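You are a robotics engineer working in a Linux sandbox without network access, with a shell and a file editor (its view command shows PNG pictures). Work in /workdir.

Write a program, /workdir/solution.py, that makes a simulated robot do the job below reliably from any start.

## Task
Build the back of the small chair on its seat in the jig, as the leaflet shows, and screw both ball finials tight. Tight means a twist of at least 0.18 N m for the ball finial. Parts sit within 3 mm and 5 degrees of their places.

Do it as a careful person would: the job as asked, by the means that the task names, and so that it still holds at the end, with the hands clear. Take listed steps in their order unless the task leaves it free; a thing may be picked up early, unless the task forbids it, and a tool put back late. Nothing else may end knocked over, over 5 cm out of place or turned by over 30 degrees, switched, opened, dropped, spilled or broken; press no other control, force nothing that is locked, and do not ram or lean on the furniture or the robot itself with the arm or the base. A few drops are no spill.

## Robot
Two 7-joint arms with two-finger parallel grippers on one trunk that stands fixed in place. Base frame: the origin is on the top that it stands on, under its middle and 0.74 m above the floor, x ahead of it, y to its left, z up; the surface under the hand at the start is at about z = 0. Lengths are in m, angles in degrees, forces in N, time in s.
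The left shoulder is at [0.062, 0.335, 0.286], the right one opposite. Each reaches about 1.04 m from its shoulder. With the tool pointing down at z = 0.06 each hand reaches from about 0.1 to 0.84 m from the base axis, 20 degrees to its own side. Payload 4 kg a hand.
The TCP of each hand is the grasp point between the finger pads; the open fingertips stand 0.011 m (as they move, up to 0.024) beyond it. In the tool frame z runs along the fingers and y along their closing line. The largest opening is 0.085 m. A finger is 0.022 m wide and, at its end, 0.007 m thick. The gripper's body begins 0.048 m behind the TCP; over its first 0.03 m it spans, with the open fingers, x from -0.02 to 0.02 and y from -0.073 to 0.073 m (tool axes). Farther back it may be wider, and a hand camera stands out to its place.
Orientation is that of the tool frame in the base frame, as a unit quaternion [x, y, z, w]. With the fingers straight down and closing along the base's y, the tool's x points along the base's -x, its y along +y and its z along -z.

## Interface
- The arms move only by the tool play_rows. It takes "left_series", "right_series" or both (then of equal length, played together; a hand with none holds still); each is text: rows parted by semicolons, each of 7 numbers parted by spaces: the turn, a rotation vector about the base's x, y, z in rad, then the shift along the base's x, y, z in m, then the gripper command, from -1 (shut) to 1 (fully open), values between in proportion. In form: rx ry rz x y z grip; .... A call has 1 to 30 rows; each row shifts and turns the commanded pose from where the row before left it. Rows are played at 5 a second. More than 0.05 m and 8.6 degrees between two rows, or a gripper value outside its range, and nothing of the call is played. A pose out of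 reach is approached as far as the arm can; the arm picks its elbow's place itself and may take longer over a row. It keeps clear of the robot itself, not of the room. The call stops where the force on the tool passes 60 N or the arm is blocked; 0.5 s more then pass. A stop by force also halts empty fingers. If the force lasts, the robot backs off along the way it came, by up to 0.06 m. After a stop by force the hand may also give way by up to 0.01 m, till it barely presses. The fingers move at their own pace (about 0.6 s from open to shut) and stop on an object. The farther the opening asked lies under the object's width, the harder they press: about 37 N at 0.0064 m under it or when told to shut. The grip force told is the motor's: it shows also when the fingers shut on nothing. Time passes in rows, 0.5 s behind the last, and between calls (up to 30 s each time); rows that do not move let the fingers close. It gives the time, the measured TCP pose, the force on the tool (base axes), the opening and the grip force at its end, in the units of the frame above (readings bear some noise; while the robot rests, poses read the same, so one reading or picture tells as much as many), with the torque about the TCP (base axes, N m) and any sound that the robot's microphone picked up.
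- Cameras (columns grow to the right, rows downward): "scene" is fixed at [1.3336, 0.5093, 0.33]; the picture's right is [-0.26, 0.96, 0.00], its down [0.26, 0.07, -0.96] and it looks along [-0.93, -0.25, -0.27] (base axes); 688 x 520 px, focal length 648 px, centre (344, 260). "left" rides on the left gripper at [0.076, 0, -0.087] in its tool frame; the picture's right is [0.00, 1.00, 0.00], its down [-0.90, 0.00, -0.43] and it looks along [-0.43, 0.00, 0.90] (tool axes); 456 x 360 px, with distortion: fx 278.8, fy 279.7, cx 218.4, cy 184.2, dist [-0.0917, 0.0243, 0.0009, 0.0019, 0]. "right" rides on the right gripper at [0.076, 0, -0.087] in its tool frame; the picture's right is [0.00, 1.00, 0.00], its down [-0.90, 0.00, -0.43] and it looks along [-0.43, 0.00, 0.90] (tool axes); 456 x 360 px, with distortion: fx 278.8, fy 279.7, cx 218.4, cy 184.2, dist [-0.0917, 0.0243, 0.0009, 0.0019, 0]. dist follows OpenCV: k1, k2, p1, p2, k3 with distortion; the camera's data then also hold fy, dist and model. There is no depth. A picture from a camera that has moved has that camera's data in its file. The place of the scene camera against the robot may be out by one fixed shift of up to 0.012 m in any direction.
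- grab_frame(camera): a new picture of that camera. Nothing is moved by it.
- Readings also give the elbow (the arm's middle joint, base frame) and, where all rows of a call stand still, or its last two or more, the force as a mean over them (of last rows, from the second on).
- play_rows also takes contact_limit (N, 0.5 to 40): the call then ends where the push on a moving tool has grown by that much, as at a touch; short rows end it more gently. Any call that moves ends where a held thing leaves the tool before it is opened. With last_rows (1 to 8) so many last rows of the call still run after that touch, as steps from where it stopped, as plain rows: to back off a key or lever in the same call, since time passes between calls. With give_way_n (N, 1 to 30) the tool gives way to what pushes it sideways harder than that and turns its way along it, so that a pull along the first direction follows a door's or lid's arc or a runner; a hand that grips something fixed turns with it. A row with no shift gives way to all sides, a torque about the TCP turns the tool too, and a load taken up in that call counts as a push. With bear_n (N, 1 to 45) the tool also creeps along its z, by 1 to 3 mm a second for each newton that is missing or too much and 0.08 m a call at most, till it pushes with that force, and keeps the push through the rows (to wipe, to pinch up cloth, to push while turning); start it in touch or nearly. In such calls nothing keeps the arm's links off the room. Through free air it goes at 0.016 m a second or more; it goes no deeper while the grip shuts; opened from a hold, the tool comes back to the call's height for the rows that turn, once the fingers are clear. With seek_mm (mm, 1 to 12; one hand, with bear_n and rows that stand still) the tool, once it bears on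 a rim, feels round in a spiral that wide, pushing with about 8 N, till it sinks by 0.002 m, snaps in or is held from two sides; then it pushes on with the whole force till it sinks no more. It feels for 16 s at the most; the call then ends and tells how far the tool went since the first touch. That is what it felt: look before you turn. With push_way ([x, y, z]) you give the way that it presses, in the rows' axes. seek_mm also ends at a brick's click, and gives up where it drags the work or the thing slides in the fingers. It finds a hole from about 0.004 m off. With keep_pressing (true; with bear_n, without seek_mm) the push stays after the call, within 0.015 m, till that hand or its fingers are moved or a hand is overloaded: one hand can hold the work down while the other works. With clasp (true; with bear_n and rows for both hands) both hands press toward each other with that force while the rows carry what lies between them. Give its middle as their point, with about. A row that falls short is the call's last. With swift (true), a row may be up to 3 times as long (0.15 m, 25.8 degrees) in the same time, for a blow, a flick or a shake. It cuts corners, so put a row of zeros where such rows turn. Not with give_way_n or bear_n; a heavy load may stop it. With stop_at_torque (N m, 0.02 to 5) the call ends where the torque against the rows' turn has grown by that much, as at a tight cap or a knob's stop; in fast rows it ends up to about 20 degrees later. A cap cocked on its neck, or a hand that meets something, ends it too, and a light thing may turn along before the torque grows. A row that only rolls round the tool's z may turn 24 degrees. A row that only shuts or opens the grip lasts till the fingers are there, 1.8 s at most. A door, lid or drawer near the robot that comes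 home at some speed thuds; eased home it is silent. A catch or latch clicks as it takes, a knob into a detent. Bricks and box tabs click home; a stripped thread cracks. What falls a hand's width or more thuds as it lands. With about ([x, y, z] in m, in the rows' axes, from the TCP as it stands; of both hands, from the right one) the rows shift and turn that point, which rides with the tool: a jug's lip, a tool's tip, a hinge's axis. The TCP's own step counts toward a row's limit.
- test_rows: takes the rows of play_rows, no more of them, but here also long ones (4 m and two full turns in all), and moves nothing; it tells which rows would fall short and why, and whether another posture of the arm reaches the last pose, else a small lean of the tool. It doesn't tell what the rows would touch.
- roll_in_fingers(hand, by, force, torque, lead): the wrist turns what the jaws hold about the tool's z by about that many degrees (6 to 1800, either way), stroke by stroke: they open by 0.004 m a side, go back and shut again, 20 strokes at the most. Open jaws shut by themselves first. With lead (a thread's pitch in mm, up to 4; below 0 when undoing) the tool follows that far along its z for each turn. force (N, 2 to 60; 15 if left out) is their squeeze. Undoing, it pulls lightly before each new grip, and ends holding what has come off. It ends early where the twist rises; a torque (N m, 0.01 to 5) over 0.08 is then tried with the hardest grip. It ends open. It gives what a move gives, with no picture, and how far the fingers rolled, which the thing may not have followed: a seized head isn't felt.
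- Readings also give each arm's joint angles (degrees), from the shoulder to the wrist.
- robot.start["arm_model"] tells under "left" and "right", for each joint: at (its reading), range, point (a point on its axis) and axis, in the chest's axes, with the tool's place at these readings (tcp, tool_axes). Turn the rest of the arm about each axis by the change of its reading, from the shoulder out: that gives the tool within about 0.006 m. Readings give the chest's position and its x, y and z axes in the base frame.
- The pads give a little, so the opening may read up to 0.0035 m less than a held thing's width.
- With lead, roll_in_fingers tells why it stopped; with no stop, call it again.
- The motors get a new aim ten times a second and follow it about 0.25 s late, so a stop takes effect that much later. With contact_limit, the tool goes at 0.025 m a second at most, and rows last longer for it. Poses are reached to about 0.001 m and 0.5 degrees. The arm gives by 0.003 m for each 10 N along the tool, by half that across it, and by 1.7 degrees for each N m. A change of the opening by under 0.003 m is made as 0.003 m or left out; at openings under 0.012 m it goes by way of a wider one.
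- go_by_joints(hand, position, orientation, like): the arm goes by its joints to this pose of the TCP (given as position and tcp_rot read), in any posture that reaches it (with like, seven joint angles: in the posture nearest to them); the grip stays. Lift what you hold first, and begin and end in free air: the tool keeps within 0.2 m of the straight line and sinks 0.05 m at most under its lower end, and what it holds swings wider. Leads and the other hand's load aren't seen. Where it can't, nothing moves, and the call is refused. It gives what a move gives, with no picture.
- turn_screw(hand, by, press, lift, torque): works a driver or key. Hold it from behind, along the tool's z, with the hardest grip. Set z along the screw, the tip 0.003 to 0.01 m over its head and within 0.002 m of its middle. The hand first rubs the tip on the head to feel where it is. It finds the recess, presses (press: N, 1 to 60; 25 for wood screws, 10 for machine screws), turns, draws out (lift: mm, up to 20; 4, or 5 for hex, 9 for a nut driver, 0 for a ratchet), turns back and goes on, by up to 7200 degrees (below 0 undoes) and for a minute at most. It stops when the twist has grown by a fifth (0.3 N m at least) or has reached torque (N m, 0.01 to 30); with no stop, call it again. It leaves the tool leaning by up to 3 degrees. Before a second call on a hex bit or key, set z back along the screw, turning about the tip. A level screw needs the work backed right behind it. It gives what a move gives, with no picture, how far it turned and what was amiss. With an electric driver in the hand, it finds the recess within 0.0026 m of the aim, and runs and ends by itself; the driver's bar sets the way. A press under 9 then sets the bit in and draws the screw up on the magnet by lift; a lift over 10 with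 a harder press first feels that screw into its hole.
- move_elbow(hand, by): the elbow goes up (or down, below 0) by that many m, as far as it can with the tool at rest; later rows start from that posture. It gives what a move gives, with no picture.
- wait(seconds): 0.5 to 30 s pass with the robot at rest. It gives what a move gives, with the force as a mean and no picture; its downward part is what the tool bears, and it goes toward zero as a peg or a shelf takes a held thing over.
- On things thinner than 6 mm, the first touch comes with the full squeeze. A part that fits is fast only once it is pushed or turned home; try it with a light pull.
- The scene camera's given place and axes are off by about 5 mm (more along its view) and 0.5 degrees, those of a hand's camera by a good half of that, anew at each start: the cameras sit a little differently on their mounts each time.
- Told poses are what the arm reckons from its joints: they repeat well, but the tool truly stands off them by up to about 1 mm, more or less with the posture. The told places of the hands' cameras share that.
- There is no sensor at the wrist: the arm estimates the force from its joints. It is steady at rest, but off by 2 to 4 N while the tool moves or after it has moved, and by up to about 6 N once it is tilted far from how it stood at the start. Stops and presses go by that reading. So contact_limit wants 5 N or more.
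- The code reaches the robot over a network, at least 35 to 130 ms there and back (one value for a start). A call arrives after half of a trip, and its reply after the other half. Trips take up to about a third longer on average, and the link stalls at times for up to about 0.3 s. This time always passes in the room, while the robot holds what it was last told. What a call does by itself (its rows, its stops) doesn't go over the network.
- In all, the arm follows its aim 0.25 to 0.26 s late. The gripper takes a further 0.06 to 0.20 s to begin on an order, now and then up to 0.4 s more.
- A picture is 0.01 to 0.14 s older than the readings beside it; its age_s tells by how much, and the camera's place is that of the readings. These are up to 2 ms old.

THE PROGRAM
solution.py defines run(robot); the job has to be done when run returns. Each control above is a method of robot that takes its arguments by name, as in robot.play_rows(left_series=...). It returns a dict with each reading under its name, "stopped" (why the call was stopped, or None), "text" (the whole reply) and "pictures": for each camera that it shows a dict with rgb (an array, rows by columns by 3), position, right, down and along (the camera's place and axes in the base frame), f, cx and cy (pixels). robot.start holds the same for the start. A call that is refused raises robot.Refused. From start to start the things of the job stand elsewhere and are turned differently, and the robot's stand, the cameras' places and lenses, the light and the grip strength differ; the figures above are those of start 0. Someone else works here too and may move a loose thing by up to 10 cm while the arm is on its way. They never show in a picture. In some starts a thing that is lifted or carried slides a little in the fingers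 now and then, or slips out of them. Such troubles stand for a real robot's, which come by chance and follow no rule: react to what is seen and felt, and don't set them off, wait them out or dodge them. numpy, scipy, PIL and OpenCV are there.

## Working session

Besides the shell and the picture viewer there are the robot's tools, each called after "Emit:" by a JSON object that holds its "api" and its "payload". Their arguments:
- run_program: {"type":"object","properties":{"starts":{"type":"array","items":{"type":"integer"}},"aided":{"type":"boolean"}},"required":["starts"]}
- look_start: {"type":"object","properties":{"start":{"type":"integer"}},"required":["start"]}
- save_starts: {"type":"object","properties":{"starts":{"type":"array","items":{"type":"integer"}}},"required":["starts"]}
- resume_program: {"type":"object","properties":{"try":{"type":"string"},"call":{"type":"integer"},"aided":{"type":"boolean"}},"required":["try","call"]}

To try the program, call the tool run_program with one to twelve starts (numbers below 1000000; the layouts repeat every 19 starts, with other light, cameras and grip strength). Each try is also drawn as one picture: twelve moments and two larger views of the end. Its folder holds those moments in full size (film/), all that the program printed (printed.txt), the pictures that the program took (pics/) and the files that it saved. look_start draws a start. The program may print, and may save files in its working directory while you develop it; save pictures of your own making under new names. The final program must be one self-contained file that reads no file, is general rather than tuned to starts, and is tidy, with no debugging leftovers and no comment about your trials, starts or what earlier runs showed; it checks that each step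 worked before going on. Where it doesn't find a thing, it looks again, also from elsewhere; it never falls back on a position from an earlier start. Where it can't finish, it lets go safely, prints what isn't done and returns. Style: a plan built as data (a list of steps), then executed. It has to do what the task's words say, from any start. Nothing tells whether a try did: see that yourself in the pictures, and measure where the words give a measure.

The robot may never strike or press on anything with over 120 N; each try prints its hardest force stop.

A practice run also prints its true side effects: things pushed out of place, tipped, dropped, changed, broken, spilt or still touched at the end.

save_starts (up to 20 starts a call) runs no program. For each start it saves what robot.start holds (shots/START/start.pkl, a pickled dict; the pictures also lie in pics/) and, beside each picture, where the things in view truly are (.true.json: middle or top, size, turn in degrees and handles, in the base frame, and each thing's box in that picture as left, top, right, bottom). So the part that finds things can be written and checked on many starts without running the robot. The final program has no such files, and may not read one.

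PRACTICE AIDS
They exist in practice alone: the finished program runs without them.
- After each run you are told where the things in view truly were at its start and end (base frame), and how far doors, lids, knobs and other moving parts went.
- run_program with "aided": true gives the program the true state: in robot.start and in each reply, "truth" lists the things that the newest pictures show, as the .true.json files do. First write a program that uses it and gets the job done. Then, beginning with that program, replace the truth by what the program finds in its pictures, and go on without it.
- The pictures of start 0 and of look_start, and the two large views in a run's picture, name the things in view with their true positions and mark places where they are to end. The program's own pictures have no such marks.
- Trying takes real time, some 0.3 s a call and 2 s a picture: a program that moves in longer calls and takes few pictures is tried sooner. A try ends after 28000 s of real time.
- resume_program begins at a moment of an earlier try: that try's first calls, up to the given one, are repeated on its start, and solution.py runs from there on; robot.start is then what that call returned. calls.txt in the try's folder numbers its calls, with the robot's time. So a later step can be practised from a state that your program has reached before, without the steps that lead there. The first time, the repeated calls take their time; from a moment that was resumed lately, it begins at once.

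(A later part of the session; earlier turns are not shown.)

Emit:
{"api": "run_program", "payload": {"starts": [52,53,54,57,58,60,62,63,65,66], "aided": true}}

```text
start 52: the program ran to its end; ended at 2327 s after 1327 calls; force stops 0; side effects: none; picture: runs/031_start52/film.png
truly, at the start (base frame, m): chair post middle [0.12, -0.05, 0.123], turned 45.0 degrees; chair post middle [0.17, 0.0, 0.123], turned 45.0 degrees; lower back rail middle [0.56, 0.345, 0.01], turned 135.0 degrees; turned spindle middle [0.144, -0.117, 0.084], turned 45.0 degrees; turned spindle middle [0.175, -0.086, 0.084], turned 45.0 degrees; turned spindle middle [0.206, -0.055, 0.084], turned 45.0 degrees; turned spindle middle [0.238, -0.024, 0.084], turned 45.0 degrees; vase splat middle [0.24, -0.12, 0.084], turned 45.0 degrees; arched crest rail middle [0.666, 0.408, 0.023], turned 121.0 degrees; ball finial middle [0.754, 0.502, 0.013], turned -47.0 degrees; ball finial middle [0.698, 0.527, 0.013], turned -95.0 degrees; small chair seat middle [0.431, 0.134, 0.025], turned 45.0 degrees; leaflet middle [0.366, 0.584, 0.133], turned 36.0 degrees
truly, at the end (base frame, m): chair post middle [0.276, 0.113, 0.136], turned 45.0 degrees; chair post middle [0.452, 0.29, 0.136], turned 45.0 degrees; lower back rail middle [0.364, 0.201, 0.081], turned -135.0 degrees; turned spindle middle [0.302, 0.139, 0.151], turned 150.0 degrees; turned spindle middle [0.327, 0.164, 0.151], turned 75.0 degrees; turned spindle middle [0.401, 0.238, 0.151], turned -12.0 degrees; turned spindle middle [0.426, 0.263, 0.151], turned 4.0 degrees; vase splat middle [0.323, 0.093, 0.041], turned 135.0 degrees; arched crest rail middle [0.364, 0.201, 0.235], turned 45.0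 degrees; ball finial middle [0.276, 0.113, 0.267], turned -30.0 degrees; ball finial middle [0.452, 0.29, 0.267], turned 86.0 degrees; small chair seat middle [0.431, 0.134, 0.025], turned 45.0 degrees

start 53: the program ran to its end; ended at 1880 s after 1110 calls; force stops 0; side effects: none; picture: runs/031_start53/film.png
truly, at the start (base frame, m): chair post middle [0.12, -0.05, 0.123], turned 45.0 degrees; chair post middle [0.17, 0.0, 0.123], turned 45.0 degrees; lower back rail middle [0.574, 0.297, 0.01], turned 137.0 degrees; turned spindle middle [0.144, -0.117, 0.084], turned 45.0 degrees; turned spindle middle [0.175, -0.086, 0.084], turned 45.0 degrees; turned spindle middle [0.206, -0.055, 0.084], turned 45.0 degrees; turned spindle middle [0.238, -0.024, 0.084], turned 45.0 degrees; vase splat middle [0.24, -0.12, 0.084], turned 45.0 degrees; arched crest rail middle [0.648, 0.371, 0.023], turned 148.0 degrees; ball finial middle [0.735, 0.479, 0.013], turned 136.0 degrees; ball finial middle [0.715, 0.417, 0.013], turned 123.0 degrees; leaflet middle [0.467, 0.64, 0.133], turned 36.0 degrees; small chair seat middle [0.431, 0.134, 0.025], turned 45.0 degrees
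truly, at the end (base frame, m): chair post middle [0.276, 0.113, 0.136], turned 45.0 degrees; chair post middle [0.453, 0.29, 0.136], turned 45.0 degrees; lower back rail middle [0.364, 0.202, 0.081], turned -135.0 degrees; turned spindle middle [0.271, 0.143, 0.082], turned 94.0 degrees; turned spindle middle [0.34, 0.117, 0.045], turned -43.0 degrees; turned spindle middle [0.401, 0.239, 0.151], turned 45.0 degrees; turned spindle middle [0.72, 0.306, 0.008], turned 57.0 degrees; vase splat middle [0.364, 0.202, 0.151], turned 45.0 degrees; arched crest rail middle [0.364, 0.202, 0.235], turned -135.0 degrees; ball finial middle [0.292, 0.138, 0.258], turned -59.0 degrees; ball finial middle [0.453, 0.29, 0.267], turned 125.0 degrees; small chair seat middle [0.431, 0.134, 0.025], turned 45.0 degrees

start 54: the program ran to its end; ended at 2076 s after 1164 calls; force stops 0; side effects: none; picture: runs/031_start54/film.png
truly, at the start (base frame, m): chair post middle [0.085, -0.085, 0.123], turned 45.0 degrees; chair post middle [0.134, -0.035, 0.123], turned 45.0 degrees; lower back rail middle [0.581, 0.248, 0.01], turned 135.0 degrees; turned spindle middle [0.109, -0.153, 0.084], turned 45.0 degrees; turned spindle middle [0.14, -0.122, 0.084], turned 45.0 degrees; turned spindle middle [0.171, -0.091, 0.084], turned 45.0 degrees; turned spindle middle [0.202, -0.059, 0.084], turned 45.0 degrees; vase splat middle [0.205, -0.156, 0.084], turned 45.0 degrees; arched crest rail middle [0.578, 0.348, 0.023], turned 145.0 degrees; ball finial middle [0.665, 0.467, 0.013], turned -138.0 degrees; ball finial middle [0.693, 0.338, 0.013], turned 109.0 degrees; leaflet middle [0.371, 0.523, 0.133], turned 47.0 degrees; small chair seat middle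 [0.396, 0.099, 0.025], turned 45.0 degrees
truly, at the end (base frame, m): chair post middle [0.24, 0.078, 0.136], turned 45.0 degrees; chair post middle [0.416, 0.255, 0.136], turned 45.0 degrees; lower back rail middle [0.328, 0.166, 0.081], turned 45.0 degrees; turned spindle middle [0.267, 0.104, 0.151], turned -157.0 degrees; turned spindle middle [0.209, -0.012, 0.008], turned -136.0 degrees; turned spindle middle [0.365, 0.203, 0.151], turned 136.0 degrees; turned spindle middle [0.39, 0.229, 0.151], turned 90.0 degrees; vase splat middle [0.328, 0.166, 0.151], turned 45.0 degrees; arched crest rail middle [0.328, 0.166, 0.235], turned -135.0 degrees; ball finial middle [0.24, 0.078, 0.267], turned 87.0 degrees; small chair seat middle [0.395, 0.099, 0.025], turned 45.0 degrees

start 57: the program ran to its end; ended at 3718 s after 2135 calls; force stops 1, the hardest at 64 N; side effects: none; picture: runs/031_start57/film.png
truly, at the start (base frame, m): chair post middle [0.12, -0.05, 0.123], turned 45.0 degrees; chair post middle [0.17, 0.0, 0.123], turned 45.0 degrees; lower back rail middle [0.611, 0.271, 0.01], turned -44.0 degrees; turned spindle middle [0.144, -0.117, 0.084], turned 45.0 degrees; turned spindle middle [0.175, -0.086, 0.084], turned 45.0 degrees; turned spindle middle [0.206, -0.055, 0.084], turned 45.0 degrees; turned spindle middle [0.238, -0.024, 0.084], turned 45.0 degrees; vase splat middle [0.24, -0.12, 0.084], turned 45.0 degrees; arched crest rail middle [0.699, 0.371, 0.023], turned -67.0 degrees; ball finial middle [0.853, 0.418, 0.013], turned -98.0 degrees; ball finial middle [0.391, 0.351, 0.013], turned 32.0 degrees; leaflet middle [0.41, 0.599, 0.133], turned 39.0 degrees; small chair seat middle [0.431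, 0.134, 0.025], turned 45.0 degrees
truly, at the end (base frame, m): chair post middle [0.276, 0.113, 0.136], turned 45.0 degrees; chair post middle [0.453, 0.29, 0.136], turned 45.0 degrees; lower back rail middle [0.364, 0.201, 0.081], turned 45.0 degrees; turned spindle middle [0.302, 0.139, 0.151], turned -70.0 degrees; turned spindle middle [0.241, 0.018, 0.008], turned 75.0 degrees; turned spindle middle [0.517, 0.41, 0.008], turned -29.0 degrees; turned spindle middle [0.401, 0.238, 0.151], turned 180.0 degrees; vase splat middle [0.336, 0.222, 0.064], turned -135.0 degrees; arched crest rail middle [0.364, 0.201, 0.235], turned -135.0 degrees; ball finial middle [0.365, 0.148, 0.05], turned -125.0 degrees; ball finial middle [0.453, 0.29, 0.267], turned 73.0 degrees

start 58: the program ran to its end; ended at 1784 s after 1039 calls; force stops 0; side effects: ch finial1 on the floor; picture: runs/031_start58/film.png
truly, at the start (base frame, m): chair post middle [0.12, -0.05, 0.123], turned 45.0 degrees; chair post middle [0.17, 0.0, 0.123], turned 45.0 degrees; lower back rail middle [0.599, 0.276, 0.01], turned 137.0 degrees; turned spindle middle [0.144, -0.117, 0.084], turned 45.0 degrees; turned spindle middle [0.175, -0.086, 0.084], turned 45.0 degrees; turned spindle middle [0.206, -0.055, 0.084], turned 45.0 degrees; turned spindle middle [0.238, -0.024, 0.084], turned 45.0 degrees; vase splat middle [0.24, -0.12, 0.084], turned 45.0 degrees; arched crest rail middle [0.649, 0.338, 0.023], turned 129.0 degrees; ball finial middle [0.812, 0.437, 0.013], turned 10.0 degrees; ball finial middle [0.624, 0.458, 0.013], turned 114.0 degrees; leaflet middle [0.324, 0.582, 0.133], turned 45.0 degrees; small chair seat middle [0.431, 0.134, 0.025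], turned 45.0 degrees
truly, at the end (base frame, m): chair post middle [0.276, 0.113, 0.136], turned 45.0 degrees; chair post middle [0.453, 0.29, 0.136], turned 45.0 degrees; lower back rail middle [0.365, 0.201, 0.081], turned -135.0 degrees; turned spindle middle [0.493, 0.221, 0.045], turned -180.0 degrees; turned spindle middle [0.328, 0.164, 0.151], turned 45.0 degrees; turned spindle middle [0.454, 0.176, 0.068], turned -10.0 degrees; turned spindle middle [0.427, 0.263, 0.151], turned 150.0 degrees; vase splat middle [0.476, 0.098, 0.041], turned -61.0 degrees; arched crest rail middle [0.364, 0.201, 0.235], turned 45.0 degrees; ball finial middle [0.276, 0.113, 0.267], turned -144.0 degrees; small chair seat middle [0.431, 0.134, 0.025], turned 45.0 degrees

start 60: the program ran to its end; ended at 1945 s after 1103 calls; force stops 0; side effects: ch finial1 on the floor; picture: runs/031_start60/film.png
truly, at the start (base frame, m): chair post middle [0.12, -0.05, 0.123], turned 45.0 degrees; chair post middle [0.17, 0.0, 0.123], turned 45.0 degrees; lower back rail middle [0.601, 0.3, 0.01], turned 132.0 degrees; turned spindle middle [0.144, -0.117, 0.084], turned 45.0 degrees; turned spindle middle [0.175, -0.086, 0.084], turned 45.0 degrees; turned spindle middle [0.206, -0.055, 0.084], turned 45.0 degrees; turned spindle middle [0.238, -0.024, 0.084], turned 45.0 degrees; vase splat middle [0.24, -0.12, 0.084], turned 45.0 degrees; arched crest rail middle [0.664, 0.336, 0.023], turned 139.0 degrees; ball finial middle [0.64, 0.457, 0.013], turned 57.0 degrees; ball finial middle [0.829, 0.41, 0.013], turned -98.0 degrees; leaflet middle [0.39, 0.497, 0.133], turned 48.0 degrees; small chair seat middle [0.431, 0.134, 0.025], turned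 45.0 degrees
truly, at the end (base frame, m): chair post middle [0.276, 0.114, 0.136], turned 45.0 degrees; chair post middle [0.453, 0.291, 0.136], turned 45.0 degrees; lower back rail middle [0.365, 0.202, 0.081], turned 45.0 degrees; turned spindle middle [0.302, 0.14, 0.151], turned -6.0 degrees; turned spindle middle [0.328, 0.165, 0.151], turned -172.0 degrees; turned spindle middle [0.401, 0.239, 0.151], turned 46.0 degrees; turned spindle middle [0.427, 0.264, 0.151], turned 8.0 degrees; vase splat middle [0.365, 0.202, 0.151], turned 45.0 degrees; arched crest rail middle [0.364, 0.202, 0.235], turned -135.0 degrees; ball finial middle [0.453, 0.291, 0.267], turned 40.0 degrees; ball finial middle [1.647, -0.302, -0.727], turned -136.0 degrees; small chair seat middle [0.431, 0.135, 0.025], turned 45.0 degrees

start 62: the program ran to its end; ended at 1742 s after 1047 calls; force stops 0; side effects: none; picture: runs/031_start62/film.png
truly, at the start (base frame, m): chair post middle [0.049, -0.12, 0.123], turned 45.0 degrees; chair post middle [0.099, -0.071, 0.123], turned 45.0 degrees; lower back rail middle [0.514, 0.211, 0.01], turned 136.0 degrees; turned spindle middle [0.073, -0.188, 0.084], turned 45.0 degrees; turned spindle middle [0.105, -0.157, 0.084], turned 45.0 degrees; turned spindle middle [0.136, -0.126, 0.084], turned 45.0 degrees; turned spindle middle [0.167, -0.095, 0.084], turned 45.0 degrees; vase splat middle [0.17, -0.191, 0.084], turned 45.0 degrees; arched crest rail middle [0.566, 0.251, 0.023], turned 139.0 degrees; ball finial middle [0.63, 0.368, 0.013], turned -116.0 degrees; ball finial middle [0.606, 0.303, 0.013], turned 65.0 degrees; leaflet middle [0.381, 0.546, 0.133], turned 57.0 degrees; small chair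 seat middle [0.361, 0.064, 0.025], turned 45.0 degrees
truly, at the end (base frame, m): chair post middle [0.205, 0.042, 0.136], turned 45.0 degrees; chair post middle [0.382, 0.219, 0.136], turned 45.0 degrees; lower back rail middle [0.293, 0.131, 0.081], turned -135.0 degrees; turned spindle middle [0.231, 0.069, 0.151], turned 90.0 degrees; turned spindle middle [0.256, 0.094, 0.151], turned 45.0 degrees; turned spindle middle [0.33, 0.167, 0.151], turned 43.0 degrees; turned spindle middle [0.355, 0.193, 0.151], turned -14.0 degrees; vase splat middle [0.293, 0.131, 0.151], turned 45.0 degrees; arched crest rail middle [0.293, 0.131, 0.235], turned -135.0 degrees; ball finial middle [0.204, 0.042, 0.267], turned 21.0 degrees; ball finial middle [0.382, 0.219, 0.267], turned 180.0 degrees; small chair seat middle [0.36, 0.064, 0.025], turned 45.0 degrees

start 63: the program ran to its end; ended at 2088 s after 1203 calls; force stops 0; side effects: ch finial0 on the floor; picture: runs/031_start63/film.png
truly, at the start (base frame, m): chair post middle [0.12, -0.05, 0.123], turned 45.0 degrees; chair post middle [0.17, 0.0, 0.123], turned 45.0 degrees; lower back rail middle [0.583, 0.301, 0.01], turned -39.0 degrees; turned spindle middle [0.144, -0.117, 0.084], turned 45.0 degrees; turned spindle middle [0.175, -0.086, 0.084], turned 45.0 degrees; turned spindle middle [0.206, -0.055, 0.084], turned 45.0 degrees; turned spindle middle [0.238, -0.024, 0.084], turned 45.0 degrees; vase splat middle [0.24, -0.12, 0.084], turned 45.0 degrees; arched crest rail middle [0.757, 0.534, 0.023], turned 96.0 degrees; ball finial middle [0.755, 0.326, 0.013], turned -62.0 degrees; ball finial middle [0.615, 0.385, 0.013], turned -18.0 degrees; leaflet middle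 [0.486, 0.645, 0.133], turned 47.0 degrees; small chair seat middle [0.431, 0.134, 0.025], turned 45.0 degrees
truly, at the end (base frame, m): chair post middle [0.276, 0.113, 0.136], turned 45.0 degrees; chair post middle [0.453, 0.29, 0.136], turned 45.0 degrees; lower back rail middle [0.364, 0.202, 0.081], turned 45.0 degrees; turned spindle middle [0.302, 0.139, 0.151], turned -147.0 degrees; turned spindle middle [0.328, 0.165, 0.151], turned 45.0 degrees; turned spindle middle [0.401, 0.239, 0.151], turned 60.0 degrees; turned spindle middle [0.426, 0.264, 0.151], turned 148.0 degrees; vase splat middle [0.372, 0.202, 0.095], turned -119.0 degrees; arched crest rail middle [0.365, 0.201, 0.235], turned 45.0 degrees; ball finial middle [0.336, 0.065, -0.727], turned -59.0 degrees; ball finial middle [0.453, 0.29, 0.267], turned 148.0 degrees; small chair seat middle [0.431, 0.134, 0.025], turned 45.0 degrees

start 65: the program ran to its end; ended at 1304 s after 766 calls; force stops 0; side effects: none; picture: runs/031_start65/film.png
truly, at the start (base frame, m): chair post middle [0.12, -0.05, 0.123], turned 45.0 degrees; chair post middle [0.17, 0.0, 0.123], turned 45.0 degrees; lower back rail middle [0.625, 0.277, 0.01], turned -33.0 degrees; turned spindle middle [0.144, -0.117, 0.084], turned 45.0 degrees; turned spindle middle [0.175, -0.086, 0.084], turned 45.0 degrees; turned spindle middle [0.206, -0.055, 0.084], turned 45.0 degrees; turned spindle middle [0.238, -0.024, 0.084], turned 45.0 degrees; vase splat middle [0.24, -0.12, 0.084], turned 45.0 degrees; arched crest rail middle [0.646, 0.397, 0.023], turned 131.0 degrees; ball finial middle [0.644, 0.518, 0.013], turned -59.0 degrees; ball finial middle [0.776, 0.441, 0.013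], turned -72.0 degrees; leaflet middle [0.362, 0.521, 0.133], turned 44.0 degrees; small chair seat middle [0.431, 0.134, 0.025], turned 45.0 degrees
truly, at the end (base frame, m): chair post middle [0.276, 0.113, 0.136], turned 45.0 degrees; chair post middle [0.453, 0.29, 0.136], turned 45.0 degrees; lower back rail middle [0.364, 0.202, 0.081], turned 45.0 degrees; turned spindle middle [0.309, 0.269, 0.008], turned -41.0 degrees; turned spindle middle [0.327, 0.165, 0.151], turned 47.0 degrees; turned spindle middle [0.401, 0.239, 0.151], turned 45.0 degrees; turned spindle middle [0.376, 0.306, 0.008], turned 136.0 degrees; vase splat middle [0.364, 0.202, 0.151], turned 45.0 degrees; arched crest rail middle [0.364, 0.202, 0.235], turned 45.0 degrees; ball finial middle [0.453, 0.29, 0.267], turned -61.0 degrees; ball finial middle [0.276, 0.113, 0.267], turned -131.0 degrees; small chair seat middle [0.431, 0.134, 0.025], turned 45.0 degrees

start 66: the program ran to its end; ended at 7464 s after 3882 calls; force stops 0; side effects: none; picture: runs/031_start66/film.png
truly, at the start (base frame, m): chair post middle [0.049, -0.12, 0.123], turned 45.0 degrees; chair post middle [0.099, -0.071, 0.123], turned 45.0 degrees; lower back rail middle [0.498, 0.256, 0.01], turned 134.0 degrees; turned spindle middle [0.073, -0.188, 0.084], turned 45.0 degrees; turned spindle middle [0.105, -0.157, 0.084], turned 45.0 degrees; turned spindle middle [0.136, -0.126, 0.084], turned 45.0 degrees; turned spindle middle [0.167, -0.095, 0.084], turned 45.0 degrees; vase splat middle [0.17, -0.191, 0.084], turned 45.0 degrees; arched crest rail middle [0.715, 0.328, 0.023], turned -158.0 degrees; ball finial middle [0.581, 0.351, 0.013], turned 143.0 degrees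; ball finial middle [0.514, 0.45, 0.013], turned -177.0 degrees; leaflet middle [0.323, 0.537, 0.133], turned 47.0 degrees; small chair seat middle [0.361, 0.064, 0.025], turned 45.0 degrees
truly, at the end (base frame, m): chair post middle [0.205, 0.042, 0.136], turned 45.0 degrees; chair post middle [0.382, 0.219, 0.136], turned 45.0 degrees; lower back rail middle [0.293, 0.13, 0.081], turned 45.0 degrees; turned spindle middle [0.231, 0.069, 0.151], turned 0.0 degrees; turned spindle middle [0.256, 0.094, 0.151], turned -84.0 degrees; turned spindle middle [0.33, 0.167, 0.151], turned 61.0 degrees; turned spindle middle [0.347, 0.221, 0.079], turned 32.0 degrees; vase splat middle [0.293, 0.13, 0.151], turned -135.0 degrees; arched crest rail middle [0.294, 0.131, 0.235], turned -135.0 degrees; ball finial middle [0.382, 0.219, 0.267], turned 134.0 degrees; ball finial middle [0.2, -0.056, 0.013], turned -104.0 degrees; small chair seat middle [0.361, 0.064, 0.025], turned 45.0 degrees
```

```bash
cd /workdir; for d in runs/031_*; do echo $d $(grep -c '^done' $d/log.txt) $(tail -1 $d/log.txt); grep -E '^(DROP|FOUND|GIVEN|Trace|[a-z ]+: )' $d/log.txt | grep -v -E '^done|slipped' | cut -c1-110 | uniq | sed 's/^/   /' > /tmp/$(basename $d).txt; done; wc -l /tmp/031_*.txt | tail -1
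```

```text
runs/031_start52 11 [1327 2327s] end; cpu 96
runs/031_start53 8 [1110 1880s] end; cpu 123
runs/031_start54 11 [1164 2076s] end; cpu 118
runs/031_start57 8 [2135 3718s] end; cpu 266
runs/031_start58 8 [1039 1783s] end; cpu 96
runs/031_start60 10 [1103 1945s] end; cpu 96
runs/031_start62 12 [1047 1742s] end; cpu 98
runs/031_start63 10 [1203 2088s] end; cpu 109
runs/031_start65 10 [766 1304s] end; cpu 78
runs/031_start66 9 [3882 7464s] end; cpu 677
  305 total
```

```bash
cd /workdir; for s in 52 53 54 57 58; do echo "== $s"; cat /tmp/031_start$s.txt | sed 's/^ *//; s/spindle/sp/g; s/finial/fi/g; s/  */ /g' | cut -c1-95; done
```

```text
== 52
DROP sp lane row 1 at [ 90 185 123] -> [([90, 183, 72], 1)]
FOUND sp [ 90 183 72] up [-0. -0. 1.]
DROP sp lane row 13 at [ 32 185 51] -> [([96, 197, 8], 92)]
FOUND sp [ 97 196 8] up [ 0.99 0.1 -0.03]
DROP sp high row 30 at [ 44 116 162] -> [([185, 262, 8], 92)]
FOUND sp [185 262 8] up [ 0.93 -0.37 -0.03]
DROP sp high row 8 at [-262 20 135] -> [([-289, 86, 31], 93)]
FOUND sp [-290 86 31] up [ 0.02 1. -0.05]
DROP sp high row 6 at [290 -72 222] -> [([288, 7, 8], 92)]
FOUND sp [289 6 8] up [ 0.02 1. -0.03]
DROP sp high row 7 at [-381 26 260] -> [([-280, 10, 32], 92)]
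FOUND sp [-281 10 32] up [ 0.99 -0.12 -0.03]
DROP sp lane row 6 at [-339 12 160] -> [([-266, 20, 32], 92)]
FOUND sp [-267 20 31] up [ 1. 0. -0.04]
DROP splat lane row 8 at [ 0 95 137] -> [([-13, 198, 17], 101)]
FOUND splat [-12 198 17] up [-0.22 0.95 -0.21]
DROP splat lane row 5 at [ 0 26 125] -> [([-106, 48, 41], 90)]
splat: the splat is nowhere to be seen
GIVEN UP splat
DROP fi lane row 20 at [287 119 91] -> [([232, -43, 13], 90)]
FOUND fi [232 -44 13] up [-0.44 0.9 0.06]
DROP fi high row 5 at [240 -61 190] -> [([211, 62, 13], 81)]
FOUND fi [212 61 13] up [ 0.62 -0.77 0.15]
DROP fi lane row 4 at [480 44 86] -> [([571, 31, 19], 0)]
FOUND fi [571 30 19] up [-0. 0. 1.]
DROP fi high row 22 at [359 -59 321] -> [([357, 82, 13], 83)]
FOUND fi [357 81 13] up [-0.35 0.92 0.15]
== 53
DROP sp high row 25 at [ 34 59 136] -> [([323, -85, 8], 92)]
FOUND sp [323 -83 8] up [-0.19 0.98 -0.03]
first sp: there is no way to grasp the sp
GIVEN UP first sp
DROP sp high row 18 at [-138 44 164] -> [([-77, 51, 45], 92)]
third sp: the sp is nowhere to be seen
GIVEN UP third sp
DROP sp lane row 1 at [-197 185 50] -> [([-212, 185, 72], 1), ([-77, 51, 45], 92)]
FOUND sp [-212 186 72] up [ 0. -0. 1.]
DROP sp lane row 7 at [-87 114 139] -> [([-107, 118, 82], 15), ([-77, 51, 45], 92)]
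fourth sp: the sp is nowhere to be seen
GIVEN UP fourth sp
DROP splat high row 29 at [ 0 96 137] -> [([0, 94, 151], 0)]
FOUND splat [ 0 94 150] up [ 0. -0. 1.]
DROP fi lane row 9 at [270 -26 84] -> [([265, -77, 13], 83)]
FOUND fi [266 -77 13] up [0.12 0.98 0.15]
DROP fi lane row 7 at [250 -83 56] -> [([234, -118, 13], 81)]
FOUND fi [ 234 -117 13] up [0.21 0.97 0.15]
DROP fi lane row 9 at [ 46 185 50] -> [([150, 252, 13], 83)]
FOUND fi [150 254 13] up [ 0.5 -0.86 0.08]
DROP fi high row 44 at [-125 95 312] -> [([-96, 100, 258], 73)]
second fi: the fi is nowhere to be seen
GIVEN UP second fi
== 54
DROP sp high row 10 at [-152 11 135] -> [([-77, 9, 45], 92)]
FOUND sp [-77 11 45] up [ 1. 0. -0.03]
FOUND sp [-60 6 45] up [ 1. -0.01 -0.03]
DROP sp high row 23 at [-19 47 136] -> [([72, -51, 45], 92)]
FOUND sp [ 73 -49 45] up [ 0.93 0.36 -0.03]
DROP sp high row 33 at [ 52 95 136] -> [([52, 95, 151], 0)]
FOUND sp [ 52 96 150] up [ 0. -0.01 1. ]
DROP sp lane row 5 at [-291 82 74] -> [([-266, 201, 8], 92)]
FOUND sp [-266 202 8] up [ 0.84 0.54 -0.03]
third sp: the fingers met something over the sp
FOUND sp [-211 54 8] up [-0.02 -1. -0.03]
third sp: there is no way to grasp the sp
GIVEN UP third sp
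DROP sp lane row 1 at [-381 25 74] -> [([-364, -56, 31], 93)]
FOUND sp [-363 -55 31] up [ 0.17 -0.98 -0.05]
DROP sp high row 39 at [-353 -47 352] -> [([-227, 285, 8], 92)]
FOUND sp [-227 286 8] up [-0.35 -0.94 -0.03]
DROP fi high row 28 at [154 66 314] -> [([424, 78, 13], 80)]
FOUND fi [424 79 13] up [-0.17 -0.97 0.15]
DROP fi lane row 2 at [443 48 60] -> [([431, 13, 13], 82)]
FOUND fi [431 14 13] up [-0.13 0.98 0.15]
DROP fi lane row 47 at [257 -17 52] -> [([240, 102, 13], 90)]
FOUND fi [241 103 13] up [-1. -0.07 0.02]
== 57
lower rail: the left hand did not arrive: stopped in row 3 (left hand): the held thing left the
FOUND lower rail [224 -30 10] up [-0. 0. 1.]
FOUND lower rail [222 -31 10] up [0. 0. 1.]
DROP sp high row 32 at [ 87 95 136] -> [([105, 17, 68], 113)]
first sp: the sp is nowhere to be seen
GIVEN UP first sp
DROP sp high row 16 at [-112 18 134] -> [([-195, 70, 8], 92), ([105, 17, 68], 113)]
FOUND sp [-194 69 8] up [ 0.05 1. -0.03]
DROP sp lane row 22 at [205 1 51] -> [([256, 135, 8], 92), ([310, -47, 8], 92)]
FOUND sp [311 -47 8] up [-0.44 -0.9 -0.03]
DROP sp high row 2 at [-337 25 124] -> [([-325, -12, 78], 36), ([256, 135, 8], 92)]
FOUND sp [-325 -13 79] up [ 0.17 -0.56 0.81]
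third sp: the sp is no longer where it was
DROP sp high row 38 at [-195 -47 235] -> [([-217, 53, 8], 92), ([256, 135, 8], 92)]
FOUND sp [-217 53 8] up [-0.02 1. -0.03]
third sp: there is no way to grasp the sp
GIVEN UP third sp
DROP sp high row 10 at [-365 21 284] -> [([-378, 83, 31], 92), ([256, 135, 8], 92)]
FOUND sp [-379 82 32] up [ 0.09 0.99 -0.05]
DROP sp lane row 8 at [ 87 -50 82] -> [([114, -46, 109], 0), ([256, 135, 8], 92)]
FOUND sp [113 -47 108] up [-0. 0. 1.]
splat: the fingers met something over the splat
splat: the left hand did not arrive: stopped in row 16 (left hand): the force on the tool passe
FOUND splat [-365 -47 50] up [-1. 0.01 0.06]
FOUND splat [ 23 -30 65] up [-1. -0.01 0.06]
DROP splat lane row 5 at [ 4 55 130] -> [([14, 43, 75], 61)]
splat: the splat is nowhere to be seen
FOUND splat [14 44 76] up [0.08 0.87 0.49]
splat: the fingers did not close on the splat as they should
DROP splat lane row 32 at [ 29 -33 90] -> [([-31, 20, 41], 90)]
FOUND splat [-32 20 41] up [-0.8 0.6 0. ]
splat: the splat does not go in
splat: the splat is nowhere to be seen
GIVEN UP splat
DROP fi high row 25 at [206 55 317] -> [([77, -37, 50], 83)]
FOUND fi [ 77 -37 50] up [ 0.86 -0.48 0.15]
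DROP fi lane row 15 at [125 96 298] -> [([343, -5, 13], 90)]
FOUND fi [343 -5 13] up [-0.06 1. 0.05]
DROP fi lane row 15 at [ 365 -136 253] -> [([398, 26, 13], 90)]
FOUND fi [398 25 14] up [-0.12 -0.99 -0.02]
DROP fi high row 32 at [-16 19 286] -> [([-37, 58, 50], 90)]
second fi: the fi is nowhere to be seen
GIVEN UP second fi
== 58
DROP sp high row 23 at [ 11 47 136] -> [([229, -102, 8], 92)]
FOUND sp [ 229 -103 8] up [ 0.16 0.99 -0.03]
DROP sp lane row 1 at [ 218 -174 91] -> [([231, -104, 8], 92)]
FOUND sp [ 231 -105 8] up [ 0.15 0.99 -0.03]
DROP sp lane row 9 at [ 52 95 140] -> [([48, 16, 68], 113)]
second sp: the sp is nowhere to be seen
GIVEN UP second sp
DROP sp lane row 8 at [-275 111 74] -> [([-256, 160, 19], 103), ([48, 16, 68], 113)]
FOUND sp [-257 161 19] up [ 0.55 0.81 -0.22]
DROP sp lane row 11 at [ 36 -49 85] -> [([112, 11, 45], 92), ([48, 16, 68], 113)]
fourth sp: the sp is nowhere to be seen
GIVEN UP fourth sp
DROP splat lane row 5 at [-241 -31 74] -> [([-271, -40, 96], 0)]
splat: the splat is nowhere to be seen
FOUND splat [-273 -135 15] up [-0.07 -0.98 -0.21]
splat: the splat is nowhere to be seen
GIVEN UP splat
DROP fi lane row 1 at [125 -25 160] -> [([903, -735, -727], 83)]
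GIVEN UP first fi
DROP fi lane row 7 at [431 25 54] -> [([469, 9, 13], 82), ([903, -735, -727], 83)]
FOUND fi [469 9 13] up [-0.91 -0.39 0.15]
DROP fi lane row 17 at [155 135 320] -> [([369, 239, 13], 90), ([903, -735, -727], 83)]
FOUND fi [368 238 13] up [-0.31 0.95 0.01]
```

```bash
cd /workdir; for s in 60 62 63 65 66; do echo "== $s"; cat /tmp/031_start$s.txt | grep -v FOUND | sed 's/^ *//; s/spindle/sp/g; s/finial/fi/g; s/  */ /g; s/DROP //; s/row //' | cut -c1-85; done
```

```text
== 60
sp lane 2 at [-246 43 74] -> [([-248, 24, 84], 0)]
sp lane 5 at [-231 37 218] -> [([-201, 228, 8], 92)]
sp lane 38 at [-85 146 242] -> [([-127, 207, 8], 92)]
sp high 16 at [-149 39 135] -> [([-298, 38, 32], 92)]
sp lane 26 at [231 140 72] -> [([370, 135, 8], 92)]
sp lane 2 at [-87 185 141] -> [([-87, 183, 72], 1)]
sp lane 6 at [-87 150 170] -> [([-95, 130, 64], 30)]
splat high 37 at [ -1 95 136] -> [([-8, 93, 155], 7)]
splat: the left hand finds no free way
GIVEN UP splat
fi lane 36 at [-12 -24 281] -> [([-18, -27, 56], 180)]
fi lane 4 at [274 -13 165] -> [([341, 54, 13], 83)]
second fi: it found no way there; nothing moved
GIVEN UP second fi
== 62
sp lane 33 at [ 88 185 134] -> [([124, 270, 9], 90)]
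sp lane 3 at [-71 -41 129] -> [([1, -40, 45], 92)]
sp high 5 at [-260 17 135] -> [([-199, 21, 38], 84)]
sp lane 8 at [ 52 75 181] -> [([-204, -37, 8], 92)]
first fi: the fi is no longer where it was
fi lane 30 at [275 60 292] -> [([473, -131, 13], 90)]
fi lane 27 at [216 -26 75] -> [([327, -28, 13], 90)]
fi high 8 at [411 8 274] -> [([237, 112, 13], 90)]
fi lane 0 at [217 184 166] -> [([277, -57, 13], 90)]
== 63
sp lane 6 at [-233 115 74] -> [([-249, 230, 8], 92)]
sp lane 12 at [360 34 267] -> [([286, 6, 8], 92)]
sp lane 0 at [-293 25 75] -> [([-293, 26, 84], 0)]
sp high 24 at [-12 53 137] -> [([166, -129, 19], 92)]
sp high 21 at [-300 19 284] -> [([-257, 68, 31], 92)]
sp high 19 at [267 -27 257] -> [([207, -5, 25], 73)]
splat high 34 at [ -1 95 207] -> [([-3, 8, 41], 90)]
splat: the splat is nowhere to be seen
splat high 43 at [ 45 48 247] -> [([7, 97, 95], 90)]
splat: the splat is nowhere to be seen
GIVEN UP splat
fi high 0 at [323 57 76] -> [([354, 1, 13], 82)]
fi high 15 at [340 16 326] -> [([313, 122, 13], 90)]
fi lane 16 at [-86 185 80] -> [([-41, 250, 16], 128)]
fi high 32 at [-100 73 291] -> [([-117, 19, -727], 82)]
GIVEN UP second fi
== 65
sp lane 12 at [ 14 184 50] -> [([81, 182, 8], 92)]
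first sp: the left hand finds no free way
GIVEN UP first sp
sp lane 3 at [-53 185 141] -> [([-55, 182, 72], 0)]
third sp: the sp is nowhere to be seen
sp lane 17 at [-89 186 50] -> [([8, 181, 8], 92), ([81, 160, 8], 92)]
fourth sp: the left hand finds no free way
GIVEN UP fourth sp
splat lane 10 at [ 0 95 136] -> [([0, 94, 151], 0)]
fi high 4 at [439 116 165] -> [([445, 112, 13], 82)]
fi high 10 at [433 -51 245] -> [([218, 86, 13], 90)]
fi lane 31 at [ 65 32 329] -> [([-129, 5, 50], 90)]
== 66
sp lane 7 at [ 89 114 140] -> [([103, 121, 80], 21)]
first sp: the sp is nowhere to be seen
first sp: the left hand did not arrive: stopped in 22 (left hand): the arm was blocke
first sp: the sp is nowhere to be seen
GIVEN UP first sp
sp lane 1 at [ 52 184 117] -> [([53, 184, 72], 0), ([103, 121, 80], 21)]
sp lane 20 at [214 185 49] -> [([213, 187, 72], 0), ([103, 121, 80], 21)]
sp lane 7 at [-286 53 164] -> [([-197, 74, 25], 97), ([103, 121, 80], 22)]
sp lane 6 at [217 61 93] -> [([290, 85, 8], 92), ([103, 121, 80], 22)]
fourth sp: the fingers met something over the sp
sp lane 9 at [-124 177 50] -> [([-53, 198, 8], 92), ([103, 121, 80], 22)]
fourth sp: the left hand did not arrive: stopped in 30 (left hand): the arm was block
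sp high 22 at [ 97 41 297] -> [([287, 89, 8], 92), ([103, 121, 80], 22)]
fourth sp: the left hand finds no free way
GIVEN UP fourth sp
splat high 3 at [-315 -45 45] -> [([-220, -45, 49], 94)]
splat high 10 at [-271 -44 254] -> [([-193, 29, 36], 84)]
splat: the splat does not come to sit in its place
splat: the fingers did not close on the splat as they should
fi lane 45 at [-58 56 294] -> [([-191, 19, 13], 81)]
second fi: the fi does not come to sit in its place
second fi: the fi does not come to sit in its place
second fi: the fi does not come to sit in its place
second fi: the fi does not come to sit in its place
second fi: the fi does not come to sit in its place
second fi: the fi does not come to sit in its place
second fi: the fi does not come to sit in its place
second fi: the fi does not come to sit in its place
second fi: the fi does not come to sit in its place
GIVEN UP second fi
```

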